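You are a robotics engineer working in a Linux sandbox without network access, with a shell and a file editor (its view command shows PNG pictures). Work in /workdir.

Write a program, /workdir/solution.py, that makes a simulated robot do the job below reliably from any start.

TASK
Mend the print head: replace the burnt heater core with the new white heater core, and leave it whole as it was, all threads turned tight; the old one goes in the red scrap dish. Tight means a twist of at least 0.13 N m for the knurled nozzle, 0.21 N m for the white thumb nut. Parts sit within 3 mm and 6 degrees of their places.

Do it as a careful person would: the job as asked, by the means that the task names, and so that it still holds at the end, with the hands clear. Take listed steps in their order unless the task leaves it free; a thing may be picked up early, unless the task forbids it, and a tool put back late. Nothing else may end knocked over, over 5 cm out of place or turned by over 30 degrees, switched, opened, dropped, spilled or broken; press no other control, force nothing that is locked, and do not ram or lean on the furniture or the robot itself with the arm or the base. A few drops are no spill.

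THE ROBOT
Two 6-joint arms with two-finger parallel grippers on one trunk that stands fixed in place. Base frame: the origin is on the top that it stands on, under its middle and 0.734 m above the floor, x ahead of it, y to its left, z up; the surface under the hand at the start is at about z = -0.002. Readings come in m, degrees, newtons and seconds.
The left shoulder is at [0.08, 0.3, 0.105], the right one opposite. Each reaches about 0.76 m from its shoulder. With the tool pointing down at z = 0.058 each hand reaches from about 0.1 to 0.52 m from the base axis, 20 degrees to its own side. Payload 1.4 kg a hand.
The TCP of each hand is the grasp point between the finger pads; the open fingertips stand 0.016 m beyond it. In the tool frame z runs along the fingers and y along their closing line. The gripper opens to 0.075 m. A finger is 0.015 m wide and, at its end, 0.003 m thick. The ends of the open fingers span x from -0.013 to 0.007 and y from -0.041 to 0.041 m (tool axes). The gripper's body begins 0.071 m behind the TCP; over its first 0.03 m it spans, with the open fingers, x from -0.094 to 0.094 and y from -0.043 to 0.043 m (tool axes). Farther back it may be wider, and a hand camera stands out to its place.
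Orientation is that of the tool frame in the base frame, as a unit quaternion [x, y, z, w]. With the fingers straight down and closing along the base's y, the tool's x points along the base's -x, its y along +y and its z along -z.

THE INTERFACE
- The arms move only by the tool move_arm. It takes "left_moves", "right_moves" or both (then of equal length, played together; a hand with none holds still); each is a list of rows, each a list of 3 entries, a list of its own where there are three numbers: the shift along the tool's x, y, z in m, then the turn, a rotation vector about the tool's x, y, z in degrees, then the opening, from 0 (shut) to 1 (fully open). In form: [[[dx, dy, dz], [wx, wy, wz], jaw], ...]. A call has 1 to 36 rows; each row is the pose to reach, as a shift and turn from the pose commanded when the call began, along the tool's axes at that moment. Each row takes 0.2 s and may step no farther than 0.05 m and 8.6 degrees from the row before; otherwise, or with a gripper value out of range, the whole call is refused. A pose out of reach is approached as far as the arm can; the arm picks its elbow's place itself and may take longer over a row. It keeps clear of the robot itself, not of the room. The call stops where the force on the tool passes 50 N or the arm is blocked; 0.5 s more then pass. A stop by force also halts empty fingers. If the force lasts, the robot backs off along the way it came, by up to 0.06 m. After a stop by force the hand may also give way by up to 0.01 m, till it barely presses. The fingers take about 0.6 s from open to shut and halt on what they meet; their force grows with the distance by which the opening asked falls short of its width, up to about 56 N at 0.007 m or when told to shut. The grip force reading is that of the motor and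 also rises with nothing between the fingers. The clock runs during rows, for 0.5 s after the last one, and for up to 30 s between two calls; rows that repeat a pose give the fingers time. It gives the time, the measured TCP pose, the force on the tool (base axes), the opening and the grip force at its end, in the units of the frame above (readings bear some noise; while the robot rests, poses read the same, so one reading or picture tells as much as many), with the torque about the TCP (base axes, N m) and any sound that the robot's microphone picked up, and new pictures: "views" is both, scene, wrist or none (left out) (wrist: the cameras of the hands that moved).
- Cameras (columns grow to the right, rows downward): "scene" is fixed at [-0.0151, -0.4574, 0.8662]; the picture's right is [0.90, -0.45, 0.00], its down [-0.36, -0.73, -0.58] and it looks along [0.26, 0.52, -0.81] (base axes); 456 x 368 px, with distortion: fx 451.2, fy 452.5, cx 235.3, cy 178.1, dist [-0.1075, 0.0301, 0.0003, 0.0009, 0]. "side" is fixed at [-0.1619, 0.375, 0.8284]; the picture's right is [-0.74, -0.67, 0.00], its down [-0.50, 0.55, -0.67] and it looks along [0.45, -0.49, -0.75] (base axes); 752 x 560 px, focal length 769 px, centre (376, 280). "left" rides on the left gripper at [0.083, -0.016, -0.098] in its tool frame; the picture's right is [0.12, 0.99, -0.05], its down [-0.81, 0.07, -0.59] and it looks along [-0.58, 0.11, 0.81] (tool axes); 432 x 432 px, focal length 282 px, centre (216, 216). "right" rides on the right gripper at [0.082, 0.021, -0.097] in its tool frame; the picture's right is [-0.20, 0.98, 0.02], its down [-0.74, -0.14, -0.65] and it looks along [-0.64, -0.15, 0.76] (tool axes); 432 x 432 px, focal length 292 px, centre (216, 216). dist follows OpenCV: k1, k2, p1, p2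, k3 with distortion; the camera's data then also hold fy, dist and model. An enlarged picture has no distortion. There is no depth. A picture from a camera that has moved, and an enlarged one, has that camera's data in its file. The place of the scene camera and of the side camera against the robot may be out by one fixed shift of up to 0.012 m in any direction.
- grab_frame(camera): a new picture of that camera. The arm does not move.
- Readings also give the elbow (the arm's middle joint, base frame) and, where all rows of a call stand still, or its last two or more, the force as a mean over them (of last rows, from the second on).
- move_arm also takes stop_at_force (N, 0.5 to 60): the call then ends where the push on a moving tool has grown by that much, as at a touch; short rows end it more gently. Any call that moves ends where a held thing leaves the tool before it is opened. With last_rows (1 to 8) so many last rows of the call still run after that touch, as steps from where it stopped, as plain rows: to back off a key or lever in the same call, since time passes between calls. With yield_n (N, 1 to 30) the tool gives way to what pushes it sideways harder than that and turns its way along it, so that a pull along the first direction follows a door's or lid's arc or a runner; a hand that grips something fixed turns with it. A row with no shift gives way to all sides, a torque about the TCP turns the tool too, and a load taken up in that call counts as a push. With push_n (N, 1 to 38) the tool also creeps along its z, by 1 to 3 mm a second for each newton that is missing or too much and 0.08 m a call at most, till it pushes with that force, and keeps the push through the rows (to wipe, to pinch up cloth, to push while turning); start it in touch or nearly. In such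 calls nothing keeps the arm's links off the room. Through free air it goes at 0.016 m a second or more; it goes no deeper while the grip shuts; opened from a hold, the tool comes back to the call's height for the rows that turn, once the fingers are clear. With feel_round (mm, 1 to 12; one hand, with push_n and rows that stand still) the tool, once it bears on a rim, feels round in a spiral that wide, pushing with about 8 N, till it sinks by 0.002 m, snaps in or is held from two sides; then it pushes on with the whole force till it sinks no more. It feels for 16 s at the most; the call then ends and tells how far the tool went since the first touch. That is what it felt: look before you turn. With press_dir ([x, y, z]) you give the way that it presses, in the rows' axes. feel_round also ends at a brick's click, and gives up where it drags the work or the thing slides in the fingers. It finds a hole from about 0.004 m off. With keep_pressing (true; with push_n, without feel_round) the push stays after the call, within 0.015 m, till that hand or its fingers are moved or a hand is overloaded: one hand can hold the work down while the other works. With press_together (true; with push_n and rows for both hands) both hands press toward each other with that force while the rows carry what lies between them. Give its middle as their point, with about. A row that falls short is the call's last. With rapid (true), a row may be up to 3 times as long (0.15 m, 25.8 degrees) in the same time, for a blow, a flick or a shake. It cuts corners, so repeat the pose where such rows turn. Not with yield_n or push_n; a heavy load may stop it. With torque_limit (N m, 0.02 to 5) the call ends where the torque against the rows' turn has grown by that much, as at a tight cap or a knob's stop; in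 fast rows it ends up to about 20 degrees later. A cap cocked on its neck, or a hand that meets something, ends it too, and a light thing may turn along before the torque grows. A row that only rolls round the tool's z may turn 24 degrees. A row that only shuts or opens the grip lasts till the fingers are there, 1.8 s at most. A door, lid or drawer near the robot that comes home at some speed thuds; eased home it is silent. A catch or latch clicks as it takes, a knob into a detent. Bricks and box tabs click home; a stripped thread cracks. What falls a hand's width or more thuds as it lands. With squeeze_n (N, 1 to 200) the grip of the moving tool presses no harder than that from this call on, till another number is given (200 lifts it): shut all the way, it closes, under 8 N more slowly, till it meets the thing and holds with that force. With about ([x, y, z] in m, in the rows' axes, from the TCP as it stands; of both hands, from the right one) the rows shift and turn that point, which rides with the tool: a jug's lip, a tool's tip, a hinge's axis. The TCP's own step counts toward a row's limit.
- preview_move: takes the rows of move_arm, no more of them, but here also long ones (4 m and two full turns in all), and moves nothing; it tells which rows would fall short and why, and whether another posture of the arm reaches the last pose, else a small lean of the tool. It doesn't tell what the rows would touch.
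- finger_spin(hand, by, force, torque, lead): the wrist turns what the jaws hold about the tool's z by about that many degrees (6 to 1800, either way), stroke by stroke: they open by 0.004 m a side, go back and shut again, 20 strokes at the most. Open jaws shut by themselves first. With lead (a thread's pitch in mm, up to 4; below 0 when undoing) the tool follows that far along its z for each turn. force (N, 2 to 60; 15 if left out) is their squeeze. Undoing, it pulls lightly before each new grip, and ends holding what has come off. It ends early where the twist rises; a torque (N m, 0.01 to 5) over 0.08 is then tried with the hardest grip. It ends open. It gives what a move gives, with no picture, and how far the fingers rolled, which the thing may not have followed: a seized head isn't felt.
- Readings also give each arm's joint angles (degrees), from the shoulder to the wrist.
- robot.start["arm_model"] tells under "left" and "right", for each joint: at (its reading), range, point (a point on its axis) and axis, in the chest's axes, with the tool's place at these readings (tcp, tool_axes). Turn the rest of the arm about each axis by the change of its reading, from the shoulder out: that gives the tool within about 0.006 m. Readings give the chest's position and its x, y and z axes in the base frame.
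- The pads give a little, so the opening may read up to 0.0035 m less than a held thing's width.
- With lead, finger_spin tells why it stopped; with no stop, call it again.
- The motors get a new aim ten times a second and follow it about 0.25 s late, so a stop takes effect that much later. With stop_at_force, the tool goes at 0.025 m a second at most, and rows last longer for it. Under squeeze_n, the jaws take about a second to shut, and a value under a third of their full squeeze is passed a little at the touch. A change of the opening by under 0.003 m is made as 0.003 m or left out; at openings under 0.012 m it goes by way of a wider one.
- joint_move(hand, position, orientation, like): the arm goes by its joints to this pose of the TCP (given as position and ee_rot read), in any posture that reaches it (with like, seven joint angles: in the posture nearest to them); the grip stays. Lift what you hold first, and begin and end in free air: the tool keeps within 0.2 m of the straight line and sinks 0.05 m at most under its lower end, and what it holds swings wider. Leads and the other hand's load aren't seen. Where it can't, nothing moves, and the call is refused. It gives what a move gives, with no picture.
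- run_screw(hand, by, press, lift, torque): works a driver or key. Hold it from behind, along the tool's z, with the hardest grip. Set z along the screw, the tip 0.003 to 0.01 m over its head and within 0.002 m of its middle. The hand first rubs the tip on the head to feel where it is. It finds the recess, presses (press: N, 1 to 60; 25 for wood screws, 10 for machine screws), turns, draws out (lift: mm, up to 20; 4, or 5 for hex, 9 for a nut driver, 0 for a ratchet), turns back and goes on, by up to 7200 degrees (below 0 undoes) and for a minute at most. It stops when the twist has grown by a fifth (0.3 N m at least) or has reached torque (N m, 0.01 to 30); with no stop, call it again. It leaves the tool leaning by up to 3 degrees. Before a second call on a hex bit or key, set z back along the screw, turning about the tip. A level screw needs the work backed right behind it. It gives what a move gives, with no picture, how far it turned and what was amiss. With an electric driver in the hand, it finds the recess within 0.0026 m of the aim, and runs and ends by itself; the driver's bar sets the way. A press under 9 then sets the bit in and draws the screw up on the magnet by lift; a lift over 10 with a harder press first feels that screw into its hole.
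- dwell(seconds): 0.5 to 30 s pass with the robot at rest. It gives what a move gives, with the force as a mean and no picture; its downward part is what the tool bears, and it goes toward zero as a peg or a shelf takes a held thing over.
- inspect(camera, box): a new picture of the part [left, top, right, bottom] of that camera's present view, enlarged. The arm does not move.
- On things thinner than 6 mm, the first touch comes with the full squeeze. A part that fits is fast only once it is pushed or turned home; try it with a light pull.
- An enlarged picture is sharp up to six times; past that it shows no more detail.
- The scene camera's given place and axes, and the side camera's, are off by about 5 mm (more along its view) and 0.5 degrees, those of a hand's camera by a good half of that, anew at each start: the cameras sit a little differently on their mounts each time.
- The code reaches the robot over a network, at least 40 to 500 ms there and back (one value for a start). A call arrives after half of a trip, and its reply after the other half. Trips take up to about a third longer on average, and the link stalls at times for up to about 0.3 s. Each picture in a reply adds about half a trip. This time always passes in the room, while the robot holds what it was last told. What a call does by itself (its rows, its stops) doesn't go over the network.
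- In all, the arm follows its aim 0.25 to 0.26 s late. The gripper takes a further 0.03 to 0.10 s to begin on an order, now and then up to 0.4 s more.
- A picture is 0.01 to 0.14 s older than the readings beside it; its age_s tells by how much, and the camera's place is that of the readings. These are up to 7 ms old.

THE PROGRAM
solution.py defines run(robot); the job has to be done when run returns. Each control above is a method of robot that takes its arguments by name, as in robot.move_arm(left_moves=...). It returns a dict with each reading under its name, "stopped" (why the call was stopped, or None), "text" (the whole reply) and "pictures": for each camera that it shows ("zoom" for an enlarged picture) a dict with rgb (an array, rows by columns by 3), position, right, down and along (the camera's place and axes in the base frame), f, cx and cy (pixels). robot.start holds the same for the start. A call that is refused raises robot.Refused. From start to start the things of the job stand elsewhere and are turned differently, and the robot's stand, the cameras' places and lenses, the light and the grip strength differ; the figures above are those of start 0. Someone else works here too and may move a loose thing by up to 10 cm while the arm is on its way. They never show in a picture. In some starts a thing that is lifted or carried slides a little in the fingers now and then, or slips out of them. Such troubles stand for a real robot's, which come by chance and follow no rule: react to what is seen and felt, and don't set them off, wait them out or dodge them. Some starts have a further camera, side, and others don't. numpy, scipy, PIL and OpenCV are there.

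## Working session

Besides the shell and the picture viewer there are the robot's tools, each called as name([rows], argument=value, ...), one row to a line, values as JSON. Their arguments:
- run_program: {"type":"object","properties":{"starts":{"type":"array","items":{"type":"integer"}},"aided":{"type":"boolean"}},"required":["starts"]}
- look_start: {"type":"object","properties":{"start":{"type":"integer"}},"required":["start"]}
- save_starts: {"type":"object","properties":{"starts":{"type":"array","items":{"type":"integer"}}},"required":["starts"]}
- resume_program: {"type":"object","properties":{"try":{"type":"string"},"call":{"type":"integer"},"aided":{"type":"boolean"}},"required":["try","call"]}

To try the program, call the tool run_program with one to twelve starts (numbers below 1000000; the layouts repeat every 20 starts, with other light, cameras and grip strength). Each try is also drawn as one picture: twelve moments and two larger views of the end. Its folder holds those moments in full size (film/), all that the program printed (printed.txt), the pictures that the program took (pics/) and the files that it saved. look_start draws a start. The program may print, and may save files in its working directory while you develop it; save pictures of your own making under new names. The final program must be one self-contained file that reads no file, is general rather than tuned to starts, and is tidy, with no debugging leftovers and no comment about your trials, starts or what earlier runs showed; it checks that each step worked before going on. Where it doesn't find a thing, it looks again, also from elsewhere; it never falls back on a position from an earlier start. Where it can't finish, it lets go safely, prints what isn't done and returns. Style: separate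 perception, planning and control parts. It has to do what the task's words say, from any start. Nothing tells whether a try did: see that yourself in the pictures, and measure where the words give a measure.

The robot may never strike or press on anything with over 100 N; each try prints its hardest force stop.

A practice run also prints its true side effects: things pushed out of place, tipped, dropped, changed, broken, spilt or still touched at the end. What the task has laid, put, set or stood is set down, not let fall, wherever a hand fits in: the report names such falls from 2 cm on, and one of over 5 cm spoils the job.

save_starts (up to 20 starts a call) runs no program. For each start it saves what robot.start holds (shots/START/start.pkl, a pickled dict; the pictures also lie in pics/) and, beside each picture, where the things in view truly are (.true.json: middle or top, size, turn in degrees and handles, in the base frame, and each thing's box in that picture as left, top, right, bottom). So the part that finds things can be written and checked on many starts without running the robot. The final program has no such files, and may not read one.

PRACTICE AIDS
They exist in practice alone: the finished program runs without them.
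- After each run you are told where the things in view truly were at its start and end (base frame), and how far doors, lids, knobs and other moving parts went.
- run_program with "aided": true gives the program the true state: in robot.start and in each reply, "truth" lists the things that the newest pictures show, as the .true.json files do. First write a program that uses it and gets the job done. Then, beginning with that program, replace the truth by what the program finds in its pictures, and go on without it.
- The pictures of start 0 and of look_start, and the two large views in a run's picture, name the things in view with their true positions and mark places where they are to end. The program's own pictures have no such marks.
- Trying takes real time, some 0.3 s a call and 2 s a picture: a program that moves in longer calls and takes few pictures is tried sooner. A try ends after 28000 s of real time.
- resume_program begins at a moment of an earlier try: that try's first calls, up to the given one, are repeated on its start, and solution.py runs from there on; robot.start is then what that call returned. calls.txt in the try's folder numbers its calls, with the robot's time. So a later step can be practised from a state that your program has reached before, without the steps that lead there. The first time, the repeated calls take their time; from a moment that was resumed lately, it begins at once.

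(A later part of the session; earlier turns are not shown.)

run_program(starts=[100,106,110,111,114,115,116,117,118,101,112,113])

```text
start 100: the program ran to its end; ended at 1034 s after 565 calls; force stops 0; side effects: none; picture: runs/028_start100/film.png
truly, at the start (base frame, m): white heater core middle [0.224, 0.083, 0.004], turned 162.0 degrees; black fan duct middle [0.293, -0.03, 0.085], turned -84.0 degrees; knurled nozzle middle [0.291, -0.017, 0.095], turned -168.0 degrees; silicone cover middle [0.291, -0.017, 0.088], turned -84.0 degrees; white thumb nut middle [0.295, -0.058, 0.097], turned 180.0 degrees; red scrap dish top [0.216, -0.106, 0.002], turned 23.0 degrees; fan bracket middle [0.341, 0.295, 0.007], turned -15.0 degrees; yellow thumb nut middle [0.251, 0.264, 0.004], turned -116.0 degrees; silica bead jar middle [0.55, -0.385, 0.059], turned -154.0 degrees; yellow thumb nut middle [0.25, 0.361, 0.004], turned -100.0 degrees; control board leaflet middle [0.554, 0.507, 0.141], turned -84.0 degrees; blue heat sink middle [0.203, 0.44, 0.011], turned -63.0 degrees; red scrap dish middle [0.216, -0.106, 0.01], turned 23.0 degrees; print head leaflet middle [0.513, 0.003, 0.141], turned -87.0 degrees; red honeycomb divider middle [0.714, -0.354, 0.17], turned 58.0 degrees; heat sink strip middle [0.166, 0.507, 0.001], turned -63.0 degrees
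truly, at the end (base frame, m): white heater core middle [0.291, -0.018, 0.081], turned 145.0 degrees; black fan duct middle [0.293, -0.031, 0.085], turned -84.0 degrees; knurled nozzle middle [0.291, -0.017, 0.095], turned -56.0 degrees; silicone cover middle [0.291, -0.017, 0.088], turned -130.0 degrees; white thumb nut middle [0.295, -0.058, 0.096], turned -63.0 degrees; burnt heater core middle [0.216, -0.11, 0.008], turned -55.0 degrees; red scrap dish top [0.216, -0.106, 0.002], turned 23.0 degrees; fan bracket middle [0.341, 0.295, 0.007], turned -15.0 degrees; yellow thumb nut middle [0.251, 0.264, 0.004], turned -116.0 degrees; yellow thumb nut middle [0.25, 0.361, 0.004], turned -100.0 degrees; print head leaflet middle [0.513, 0.003, 0.141], turned -87.0 degrees; red scrap dish middle [0.216, -0.106, 0.01], turned 23.0 degrees; blue heat sink middle [0.203, 0.44, 0.011], turned -63.0 degrees; control board leaflet middle [0.554, 0.507, 0.141], turned -84.0 degrees; heat sink strip middle [0.166, 0.507, 0.001], turned -63.0 degrees; blue heat sink middle [0.156, 0.531, 0.011], turned -63.0 degrees

start 106: the program ran to its end; ended at 1169 s after 617 calls; force stops 0; side effects: none; picture: runs/028_start106/film.png
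truly, at the start (base frame, m): white heater core middle [0.3, 0.053, 0.0], turned 83.0 degrees; black fan duct middle [0.233, -0.031, 0.075], turned -84.0 degrees; silicone cover middle [0.231, -0.02, 0.078], turned -84.0 degrees; white thumb nut middle [0.234, -0.056, 0.086], turned -84.0 degrees; red scrap dish top [0.155, -0.123, -0.002], turned 6.0 degrees; control board leaflet middle [0.48, 0.446, 0.119], turned -84.0 degrees; fan bracket middle [0.259, 0.231, 0.003], turned 41.0 degrees; blue heat sink middle [0.185, 0.342, 0.007], turned -87.0 degrees; silica bead jar middle [0.508, -0.433, 0.05], turned 15.0 degrees; blue heat sink middle [0.183, 0.388, 0.007], turned -87.0 degrees; red scrap dish middle [0.155, -0.123, 0.005], turned 6.0 degrees; print head leaflet middle [0.48, -0.089, 0.119], turned -94.0 degrees; heat sink strip middle [0.18, 0.41, -0.002], turned -87.0 degrees; blue heat sink middle [0.18, 0.433, 0.007], turned -87.0 degrees; yellow thumb nut middle [0.186, 0.153, 0.001], turned -27.0 degrees; blue heat sink middle [0.178, 0.479, 0.007], turned -87.0 degrees
truly, at the end (base frame, m): black fan duct middle [0.233, -0.031, 0.075], turned -84.0 degrees; knurled nozzle middle [0.231, -0.02, 0.085], turned 11.0 degrees; silicone cover middle [0.231, -0.02, 0.078], turned 122.0 degrees; white thumb nut middle [0.234, -0.056, 0.086], turned 35.0 degrees; burnt heater core middle [0.156, -0.124, 0.004], turned -21.0 degrees; red scrap dish top [0.155, -0.123, -0.002], turned 6.0 degrees; control board leaflet middle [0.48, 0.446, 0.119], turned -84.0 degrees; fan bracket middle [0.259, 0.231, 0.003], turned 41.0 degrees; red scrap dish middle [0.155, -0.123, 0.005], turned 6.0 degrees; blue heat sink middle [0.185, 0.342, 0.007], turned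 -87.0 degrees; print head leaflet middle [0.48, -0.089, 0.119], turned -94.0 degrees; yellow thumb nut middle [0.182, 0.265, 0.001], turned -72.0 degrees; blue heat sink middle [0.183, 0.388, 0.007], turned -87.0 degrees; blue heat sink middle [0.18, 0.433, 0.007], turned -87.0 degrees; heat sink strip middle [0.18, 0.41, -0.002], turned -87.0 degrees; yellow thumb nut middle [0.186, 0.153, 0.001], turned -27.0 degrees

start 110: the program ran to its end; ended at 1114 s after 585 calls; force stops 0; side effects: none; picture: runs/028_start110/film.png
truly, at the start (base frame, m): white heater core middle [0.282, 0.557, 0.002], turned 128.0 degrees; black fan duct middle [0.394, 0.352, 0.076], turned -145.0 degrees; knurled nozzle middle [0.403, 0.359, 0.086], turned 6.0 degrees; silicone cover middle [0.403, 0.359, 0.079], turned -145.0 degrees; white thumb nut middle [0.373, 0.338, 0.089], turned 103.0 degrees; red scrap dish top [0.229, 0.334, 0.0], turned -56.0 degrees; print head leaflet middle [0.428, 0.111, 0.116], turned -141.0 degrees; red scrap dish middle [0.229, 0.334, 0.007], turned -56.0 degrees; alcohol spray bottle middle [0.47, 0.533, 0.106], turned 168.0 degrees; fan bracket middle [0.653, 0.398, 0.005], turned -7.0 degrees; yellow thumb nut middle [0.567, 0.572, 0.002], turned -162.0 degrees; silica bead jar middle [0.569, -0.011, 0.053], turned -146.0 degrees; distilled water bottle middle [0.745, 0.212, 0.09], turned 115.0 degrees; yellow thumb nut middle [0.655, 0.541, 0.002], turned -162.0 degrees
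truly, at the end (base frame, m): white heater core middle [0.403, 0.358, 0.073], turned 113.0 degrees; black fan duct middle [0.393, 0.351, 0.077], turned -145.0 degrees; knurled nozzle middle [0.403, 0.359, 0.086], turned 58.0 degrees; silicone cover middle [0.403, 0.359, 0.079], turned -157.0 degrees; white thumb nut middle [0.373, 0.338, 0.087], turned -50.0 degrees; burnt heater core middle [0.228, 0.333, 0.006], turned -83.0 degrees; red scrap dish top [0.229, 0.334, 0.0], turned -56.0 degrees; alcohol spray bottle middle [0.47, 0.534, 0.106], turned 166.0 degrees; print head leaflet middle [0.428, 0.111, 0.116], turned -141.0 degrees; red scrap dish middle [0.229, 0.334, 0.007], turned -56.0 degrees

start 111: the program ran to its end; ended at 1065 s after 589 calls; force stops 0; side effects: none; picture: runs/028_start111/film.png
truly, at the start (base frame, m): white heater core middle [0.18, 0.04, 0.004], turned 103.0 degrees; black fan duct middle [0.257, -0.094, 0.086], turned -85.0 degrees; knurled nozzle middle [0.256, -0.081, 0.097], turned 118.0 degrees; silicone cover middle [0.256, -0.081, 0.089], turned -85.0 degrees; white thumb nut middle [0.259, -0.119, 0.098], turned -85.0 degrees; red scrap dish top [0.144, -0.139, 0.002], turned 44.0 degrees; control board leaflet middle [0.514, 0.386, 0.133], turned -85.0 degrees; fan bracket middle [0.31, 0.211, 0.007], turned 11.0 degrees; print head leaflet middle [0.536, -0.089, 0.133], turned -95.0 degrees; blue heat sink middle [0.159, 0.281, 0.012], turned -86.0 degrees; stepper driver middle [0.239, 0.475, 0.004], turned -121.0 degrees; blue heat sink middle [0.156, 0.328, 0.012], turned -86.0 degrees; heat sink strip middle [0.152, 0.351, 0.002], turned -86.0 degrees; stepper driver middle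 [0.288, 0.526, 0.004], turned -83.0 degrees; yellow thumb nut middle [0.23, 0.107, 0.005], turned -96.0 degrees; blue heat sink middle [0.153, 0.375, 0.012], turned -86.0 degrees
truly, at the end (base frame, m): white heater core middle [0.255, -0.082, 0.082], turned 66.0 degrees; black fan duct middle [0.258, -0.093, 0.086], turned -85.0 degrees; knurled nozzle middle [0.256, -0.081, 0.096], turned 79.0 degrees; silicone cover middle [0.256, -0.081, 0.089], turned -86.0 degrees; white thumb nut middle [0.259, -0.119, 0.098], turned -85.0 degrees; burnt heater core middle [0.143, -0.141, 0.008], turned -162.0 degrees; red scrap dish top [0.144, -0.139, 0.002], turned 44.0 degrees; control board leaflet middle [0.514, 0.386, 0.133], turned -85.0 degrees; fan bracket middle [0.31, 0.211, 0.007], turned 11.0 degrees; blue heat sink middle [0.159, 0.281, 0.012], turned -86.0 degrees; blue heat sink middle [0.156, 0.328, 0.012], turned -86.0 degrees; stepper driver middle [0.312, 0.46, 0.004], turned -114.0 degrees; blue heat sink middle [0.153, 0.375, 0.012], turned -86.0 degrees; heat sink strip middle [0.152, 0.351, 0.002], turned -86.0 degrees; stepper driver middle [0.239, 0.475, 0.004], turned -121.0 degrees; blue heat sink middle [0.149, 0.422, 0.012], turned -86.0 degrees

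start 114: the program ran to its end; ended at 1052 s after 599 calls; force stops 0; side effects: none; picture: runs/028_start114/film.png
truly, at the start (base frame, m): white heater core middle [0.275, 0.005, 0.006], turned -43.0 degrees; black fan duct middle [0.285, -0.091, 0.092], turned -93.0 degrees; silicone cover middle [0.285, -0.078, 0.096], turned -93.0 degrees; white thumb nut middle [0.282, -0.117, 0.106], turned 59.0 degrees; red scrap dish top [0.188, -0.089, 0.004], turned 164.0 degrees; print head leaflet middle [0.523, -0.2, 0.141], turned -110.0 degrees; blue heat sink middle [0.307, 0.344, 0.014], turned -60.0 degrees; yellow thumb nut middle [0.318, 0.241, 0.007], turned -101.0 degrees; fan bracket middle [0.411, 0.179, 0.009], turned 24.0 degrees; blue heat sink middle [0.283, 0.386, 0.014], turned -60.0 degrees; heat sink strip middle [0.269, 0.406, 0.003], turned -60.0 degrees; yellow thumb nut middle [0.279, 0.143, 0.007], turned -70.0 degrees; control board leaflet middle [0.633, 0.371, 0.141], turned -93.0 degrees; red scrap dish middle [0.188, -0.089, 0.012], turned 164.0 degrees; stepper driver middle [0.467, 0.585, 0.005], turned -48.0 degrees; red honeycomb divider middle [0.419, -0.552, 0.17], turned -83.0 degrees
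truly, at the end (base frame, m): black fan duct middle [0.285, -0.091, 0.093], turned -93.0 degrees; knurled nozzle middle [0.285, -0.078, 0.103], turned -58.0 degrees; silicone cover middle [0.285, -0.078, 0.096], turned -99.0 degrees; white thumb nut middle [0.282, -0.117, 0.105], turned 55.0 degrees; burnt heater core middle [0.187, -0.091, 0.01], turned -94.0 degrees; red scrap dish top [0.188, -0.089, 0.004], turned 164.0 degrees; blue heat sink middle [0.307, 0.344, 0.014], turned -60.0 degrees; yellow thumb nut middle [0.318, 0.241, 0.007], turned -101.0 degrees; blue heat sink middle [0.283, 0.386, 0.014], turned -60.0 degrees; heat sink strip middle [0.269, 0.406, 0.003], turned -60.0 degrees; fan bracket middle [0.411, 0.179, 0.009], turned 24.0 degrees; yellow thumb nut middle [0.279, 0.143, 0.007], turned -70.0 degrees; red scrap dish middle [0.188, -0.089, 0.012], turned 164.0 degrees; print head leaflet middle [0.523, -0.2, 0.141], turned -110.0 degrees; control board leaflet middle [0.633, 0.371, 0.141], turned -93.0 degrees

start 115: the program ran to its end; ended at 1060 s after 523 calls; force stops 0; side effects: none; picture: runs/028_start115/film.png
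truly, at the start (base frame, m): white heater core middle [0.293, 0.01, 0.004], turned 132.0 degrees; black fan duct middle [0.243, -0.142, 0.078], turned -93.0 degrees; silicone cover middle [0.243, -0.131, 0.081], turned -93.0 degrees; white thumb nut middle [0.241, -0.167, 0.09], turned 145.0 degrees; red scrap dish top [0.127, -0.132, 0.002], turned -18.0 degrees; control board leaflet middle [0.57, 0.287, 0.121], turned -93.0 degrees; stepper driver middle [0.423, 0.43, 0.003], turned -123.0 degrees; stepper driver middle [0.317, 0.423, 0.003], turned -84.0 degrees; print head leaflet middle [0.469, -0.2, 0.121], turned -105.0 degrees; blue heat sink middle [0.226, 0.348, 0.01], turned -107.0 degrees; blue heat sink middle [0.213, 0.304, 0.01], turned -107.0 degrees; fan bracket middle [0.354, 0.114, 0.006], turned -36.0 degrees; yellow thumb nut middle [0.239, 0.193, 0.004], turned -110.0 degrees; silica bead jar middle [0.326, -0.508, 0.054], turned 170.0 degrees; heat sink strip middle [0.204, 0.283, 0.001], turned -107.0 degrees; red scrap dish middle [0.127, -0.132, 0.008], turned -18.0 degrees
truly, at the end (base frame, m): white heater core middle [0.243, -0.131, 0.075], turned 137.0 degrees; black fan duct middle [0.243, -0.142, 0.079], turned -93.0 degrees; knurled nozzle middle [0.243, -0.131, 0.088], turned -91.0 degrees; silicone cover middle [0.243, -0.131, 0.081], turned -35.0 degrees; white thumb nut middle [0.241, -0.167, 0.089], turned -118.0 degrees; burnt heater core middle [0.126, -0.134, 0.007], turned -10.0 degrees; red scrap dish top [0.127, -0.132, 0.002], turned -18.0 degrees; blue heat sink middle [0.226, 0.348, 0.01], turned -107.0 degrees; blue heat sink middle [0.213, 0.304, 0.01], turned -107.0 degrees; control board leaflet middle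 [0.57, 0.287, 0.121], turned -93.0 degrees; blue heat sink middle [0.199, 0.26, 0.01], turned -107.0 degrees; stepper driver middle [0.317, 0.423, 0.003], turned -84.0 degrees; heat sink strip middle [0.204, 0.283, 0.001], turned -107.0 degrees; yellow thumb nut middle [0.239, 0.193, 0.004], turned -110.0 degrees; print head leaflet middle [0.469, -0.2, 0.121], turned -105.0 degrees; stepper driver middle [0.423, 0.43, 0.003], turned -123.0 degrees

start 116: the program ran to its end; ended at 1057 s after 551 calls; force stops 0; side effects: none; picture: runs/028_start116/film.png
truly, at the start (base frame, m): white heater core middle [0.409, 0.086, 0.004], turned -34.0 degrees; black fan duct middle [0.375, 0.18, 0.093], turned -167.0 degrees; knurled nozzle middle [0.387, 0.184, 0.104], turned -167.0 degrees; silicone cover middle [0.387, 0.184, 0.096], turned -167.0 degrees; white thumb nut middle [0.348, 0.175, 0.107], turned -110.0 degrees; red scrap dish top [0.296, 0.242, 0.001], turned 113.0 degrees; red scrap dish middle [0.296, 0.242, 0.008], turned 113.0 degrees; print head leaflet middle [0.407, -0.087, 0.128], turned -172.0 degrees; yellow thumb nut middle [0.64, 0.25, 0.004], turned -176.0 degrees; yellow thumb nut middle [0.686, 0.312, 0.004], turned 152.0 degrees; blue heat sink middle [0.744, 0.358, 0.012], turned 158.0 degrees; fan bracket middle [0.73, 0.162, 0.007], turned -85.0 degrees; blue heat sink middle [0.79, 0.339, 0.012], turned 158.0 degrees; heat sink strip middle [0.814, 0.332, 0.001], turned 158.0 degrees
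truly, at the end (base frame, m): white heater core middle [0.387, 0.184, 0.089], turned 23.0 degrees; black fan duct middle [0.374, 0.18, 0.093], turned -167.0 degrees; knurled nozzle middle [0.387, 0.184, 0.104], turned 4.0 degrees; silicone cover middle [0.387, 0.184, 0.096], turned -169.0 degrees; white thumb nut middle [0.348, 0.175, 0.106], turned -80.0 degrees; burnt heater core middle [0.294, 0.239, 0.008], turned 154.0 degrees; red scrap dish top [0.296, 0.242, 0.001], turned 113.0 degrees; print head leaflet middle [0.407, -0.087, 0.128], turned -172.0 degrees; red scrap dish middle [0.296, 0.242, 0.008], turned 113.0 degrees

start 117: the program ran to its end; ended at 2121 s after 980 calls; force stops 0; side effects: none; picture: runs/028_start117/film.png
truly, at the start (base frame, m): white heater core middle [0.371, -0.001, 0.001], turned 163.0 degrees; black fan duct middle [0.292, -0.003, 0.088], turned -79.0 degrees; knurled nozzle middle [0.289, 0.009, 0.1], turned 170.0 degrees; silicone cover middle [0.289, 0.009, 0.092], turned -79.0 degrees; white thumb nut middle [0.296, -0.029, 0.101], turned -178.0 degrees; red scrap dish top [0.198, -0.111, -0.001], turned -169.0 degrees; fan bracket middle [0.328, 0.346, 0.005], turned 15.0 degrees; yellow thumb nut middle [0.253, 0.215, 0.002], turned -122.0 degrees; yellow thumb nut middle [0.212, 0.307, 0.002], turned -66.0 degrees; blue heat sink middle [0.232, 0.392, 0.009], turned -73.0 degrees; control board leaflet middle [0.516, 0.529, 0.128], turned -79.0 degrees; heat sink strip middle [0.21, 0.462, -0.001], turned -73.0 degrees; red scrap dish middle [0.198, -0.111, 0.006], turned -169.0 degrees; print head leaflet middle [0.551, 0.009, 0.128], turned -78.0 degrees
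truly, at the end (base frame, m): white heater core middle [0.29, 0.01, 0.084], turned 157.0 degrees; black fan duct middle [0.292, -0.003, 0.089], turned -79.0 degrees; knurled nozzle middle [0.289, 0.009, 0.099], turned -25.0 degrees; silicone cover middle [0.289, 0.009, 0.092], turned -78.0 degrees; white thumb nut middle [0.296, -0.029, 0.101], turned 20.0 degrees; burnt heater core middle [0.198, -0.111, 0.006], turned -77.0 degrees; red scrap dish top [0.198, -0.111, -0.001], turned -169.0 degrees; fan bracket middle [0.328, 0.346, 0.005], turned 15.0 degrees; yellow thumb nut middle [0.253, 0.215, 0.002], turned -122.0 degrees; yellow thumb nut middle [0.212, 0.307, 0.002], turned -66.0 degrees; blue heat sink middle [0.232, 0.392, 0.009], turned -73.0 degrees; red scrap dish middle [0.198, -0.111, 0.006], turned -169.0 degrees; print head leaflet middle [0.551, 0.009, 0.128], turned -78.0 degrees; control board leaflet middle [0.516, 0.529, 0.128], turned -79.0 degrees; heat sink strip middle [0.21, 0.462, -0.001], turned -73.0 degrees; blue heat sink middle [0.19, 0.533, 0.009], turned -73.0 degrees

start 118: the program ran to its end; ended at 1087 s after 580 calls; force stops 0; side effects: none; picture: runs/028_start118/film.png
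truly, at the start (base frame, m): white heater core middle [0.171, -0.024, 0.002], turned 79.0 degrees; black fan duct middle [0.222, -0.091, 0.078], turned -97.0 degrees; knurled nozzle middle [0.223, -0.079, 0.088], turned -97.0 degrees; silicone cover middle [0.223, -0.079, 0.081], turned -97.0 degrees; white thumb nut middle [0.218, -0.116, 0.091], turned -123.0 degrees; red scrap dish top [0.312, 0.011, 0.0], turned 5.0 degrees; print head leaflet middle [0.503, -0.198, 0.118], turned -105.0 degrees; stepper driver middle [0.374, 0.429, 0.001], turned -87.0 degrees; control board leaflet middle [0.573, 0.308, 0.118], turned -97.0 degrees; fan bracket middle [0.377, 0.151, 0.005], turned -45.0 degrees; blue heat sink middle [0.248, 0.369, 0.009], turned -120.0 degrees; blue heat sink middle [0.272, 0.41, 0.009], turned -120.0 degrees; blue heat sink middle [0.225, 0.329, 0.009], turned -120.0 degrees; heat sink strip middle [0.235, 0.35, 0.0], turned -120.0 degrees; stepper driver middle [0.323, 0.452, 0.001], turned -88.0 degrees; blue heat sink middle [0.202, 0.289, 0.009], turned -120.0 degrees
truly, at the end (base frame, m): white heater core middle [0.223, -0.079, 0.075], turned 108.0 degrees; black fan duct middle [0.222, -0.091, 0.079], turned -97.0 degrees; knurled nozzle middle [0.223, -0.079, 0.088], turned 109.0 degrees; silicone cover middle [0.223, -0.079, 0.081], turned -98.0 degrees; white thumb nut middle [0.218, -0.116, 0.089], turned -81.0 degrees; burnt heater core middle [0.312, 0.009, 0.006], turned -13.0 degrees; red scrap dish top [0.312, 0.011, 0.0], turned 5.0 degrees; blue heat sink middle [0.225, 0.329, 0.009], turned -120.0 degrees; blue heat sink middle [0.248, 0.369, 0.009], turned -120.0 degrees; blue heat sink middle [0.202, 0.289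, 0.009], turned -120.0 degrees; blue heat sink middle [0.272, 0.41, 0.009], turned -120.0 degrees; heat sink strip middle [0.235, 0.35, 0.0], turned -120.0 degrees; control board leaflet middle [0.573, 0.308, 0.118], turned -97.0 degrees; yellow thumb nut middle [0.225, 0.207, 0.003], turned -97.0 degrees; stepper driver middle [0.374, 0.429, 0.001], turned -87.0 degrees; stepper driver middle [0.323, 0.452, 0.001], turned -88.0 degrees

start 101: the program ran to its end; ended at 1200 s after 580 calls; force stops 0; side effects: none; picture: runs/028_start101/film.png
truly, at the start (base frame, m): white heater core middle [0.306, 0.015, -0.001], turned -44.0 degrees; black fan duct middle [0.208, -0.076, 0.076], turned -101.0 degrees; knurled nozzle middle [0.21, -0.064, 0.086], turned -171.0 degrees; silicone cover middle [0.21, -0.064, 0.079], turned -101.0 degrees; white thumb nut middle [0.202, -0.101, 0.087], turned -101.0 degrees; red scrap dish top [0.174, -0.195, -0.003], turned -103.0 degrees; fan bracket middle [0.379, 0.226, 0.002], turned 2.0 degrees; yellow thumb nut middle [0.257, 0.278, 0.0], turned -90.0 degrees; print head leaflet middle [0.516, -0.156, 0.119], turned -96.0 degrees; control board leaflet middle [0.588, 0.316, 0.119], turned -101.0 degrees; silica bead jar middle [0.415, -0.485, 0.049], turned -65.0 degrees; blue heat sink middle [0.222, 0.372, 0.006], turned -106.0 degrees; blue heat sink middle [0.208, 0.327, 0.006], turned -106.0 degrees; stepper driver middle [0.347, 0.479, -0.002], turned -134.0 degrees; heat sink strip middle [0.227, 0.395, -0.003], turned -106.0 degrees; blue heat sink middle [0.235, 0.417, 0.006], turned -106.0 degrees
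truly, at the end (base frame, m): white heater core middle [0.209, -0.064, 0.072], turned -51.0 degrees; black fan duct middle [0.208, -0.077, 0.076], turned -102.0 degrees; knurled nozzle middle [0.21, -0.064, 0.085], turned -27.0 degrees; silicone cover middle [0.21, -0.064, 0.079], turned -17.0 degrees; white thumb nut middle [0.202, -0.101, 0.087], turned 75.0 degrees; red scrap dish top [0.174, -0.195, -0.003], turned -103.0 degrees; yellow thumb nut middle [0.257, 0.278, 0.0], turned -90.0 degrees; fan bracket middle [0.379, 0.226, 0.002], turned 2.0 degrees; blue heat sink middle [0.208, 0.327, 0.006], turned -106.0 degrees; blue heat sink middle [0.222, 0.372, 0.006], turned -106.0 degrees; blue heat sink middle [0.235, 0.417, 0.006], turned -106.0 degrees; control board leaflet middle [0.588, 0.316, 0.119], turned -101.0 degrees; heat sink strip middle [0.227, 0.395, -0.003], turned -106.0 degrees; yellow thumb nut middle [0.201, 0.204, 0.0], turned -86.0 degrees; red scrap dish middle [0.174, -0.195, 0.004], turned -103.0 degrees; blue heat sink middle [0.248, 0.462, 0.006], turned -106.0 degrees

start 112: the program ran to its end; ended at 1043 s after 564 calls; force stops 0; side effects: none; picture: runs/028_start112/film.png
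truly, at the start (base frame, m): white heater core middle [0.249, 0.092, 0.0], turned 77.0 degrees; black fan duct middle [0.218, -0.095, 0.072], turned -98.0 degrees; silicone cover middle [0.219, -0.084, 0.075], turned -98.0 degrees; white thumb nut middle [0.215, -0.119, 0.083], turned -164.0 degrees; red scrap dish top [0.092, -0.099, -0.002], turned -121.0 degrees; print head leaflet middle [0.473, -0.244, 0.11], turned -90.0 degrees; control board leaflet middle [0.56, 0.301, 0.11], turned -98.0 degrees; stepper driver middle [0.397, 0.42, -0.001], turned -59.0 degrees; stepper driver middle [0.341, 0.438, -0.001], turned -74.0 degrees; fan bracket middle [0.345, 0.155, 0.002], turned -43.0 degrees; blue heat sink middle [0.239, 0.285, 0.006], turned -92.0 degrees; blue heat sink middle [0.241, 0.329, 0.006], turned -92.0 degrees; heat sink strip middle [0.24, 0.352, -0.003], turned -92.0 degrees; blue heat sink middle [0.242, 0.374, 0.006], turned -92.0 degrees; yellow thumb nut middle [0.247, 0.216, 0.0], turned -89.0 degrees; blue heat sink middle [0.244, 0.418, 0.006], turned -92.0 degrees
truly, at the end (base frame, m): white heater core middle [0.22, -0.084, 0.069], turned -12.0 degrees; black fan duct middle [0.219, -0.096, 0.072], turned -97.0 degrees; knurled nozzle middle [0.219, -0.084, 0.081], turned 87.0 degrees; silicone cover middle [0.219, -0.084, 0.075], turned -99.0 degrees; white thumb nut middle [0.215, -0.119, 0.082], turned -16.0 degrees; burnt heater core middle [0.089, -0.103, 0.003], turned -177.0 degrees; red scrap dish top [0.092, -0.099, -0.002], turned -121.0 degrees; blue heat sink middle [0.239, 0.285, 0.006], turned -92.0 degrees; blue heat sink middle [0.241, 0.329, 0.006], turned -92.0 degrees; blue heat sink middle [0.242,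 0.374, 0.006], turned -92.0 degrees; control board leaflet middle [0.56, 0.301, 0.11], turned -98.0 degrees; heat sink strip middle [0.24, 0.352, -0.003], turned -92.0 degrees; yellow thumb nut middle [0.247, 0.216, 0.0], turned -89.0 degrees; blue heat sink middle [0.244, 0.418, 0.006], turned -92.0 degrees; stepper driver middle [0.341, 0.438, -0.001], turned -74.0 degrees; stepper driver middle [0.397, 0.42, -0.001], turned -59.0 degrees

start 113: the program ran to its end; ended at 1455 s after 762 calls; force stops 0; side effects: none; picture: runs/028_start113/film.png
truly, at the start (base frame, m): white heater core middle [0.53, 0.095, -0.003], turned 100.0 degrees; black fan duct middle [0.455, 0.079, 0.076], turned 174.0 degrees; knurled nozzle middle [0.467, 0.079, 0.086], turned -101.0 degrees; silicone cover middle [0.467, 0.079, 0.079], turned 174.0 degrees; white thumb nut middle [0.429, 0.083, 0.088], turned -9.0 degrees; red scrap dish top [0.345, 0.207, -0.005], turned -169.0 degrees; print head leaflet middle [0.387, -0.16, 0.123], turned -179.0 degrees; red scrap dish middle [0.345, 0.207, 0.002], turned -169.0 degrees; silica bead jar middle [0.687, 0.128, 0.052], turned 180.0 degrees; fan bracket middle [0.745, -0.067, -0.001], turned -111.0 degrees; yellow thumb nut middle [0.744, 0.041, -0.003], turned -159.0 degrees
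truly, at the end (base frame, m): white heater core middle [0.468, 0.078, 0.072], turned -74.0 degrees; black fan duct middle [0.455, 0.079, 0.076], turned 174.0 degrees; knurled nozzle middle [0.467, 0.079, 0.086], turned -75.0 degrees; silicone cover middle [0.467, 0.079, 0.079], turned 175.0 degrees; white thumb nut middle [0.429, 0.083, 0.087], turned -35.0 degrees; burnt heater core middle [0.344, 0.208, 0.001], turned 155.0 degrees; red scrap dish top [0.345, 0.207, -0.005], turned -169.0 degrees; print head leaflet middle [0.387, -0.16, 0.123], turned -179.0 degrees; red scrap dish middle [0.345, 0.207, 0.002], turned -169.0 degrees
```

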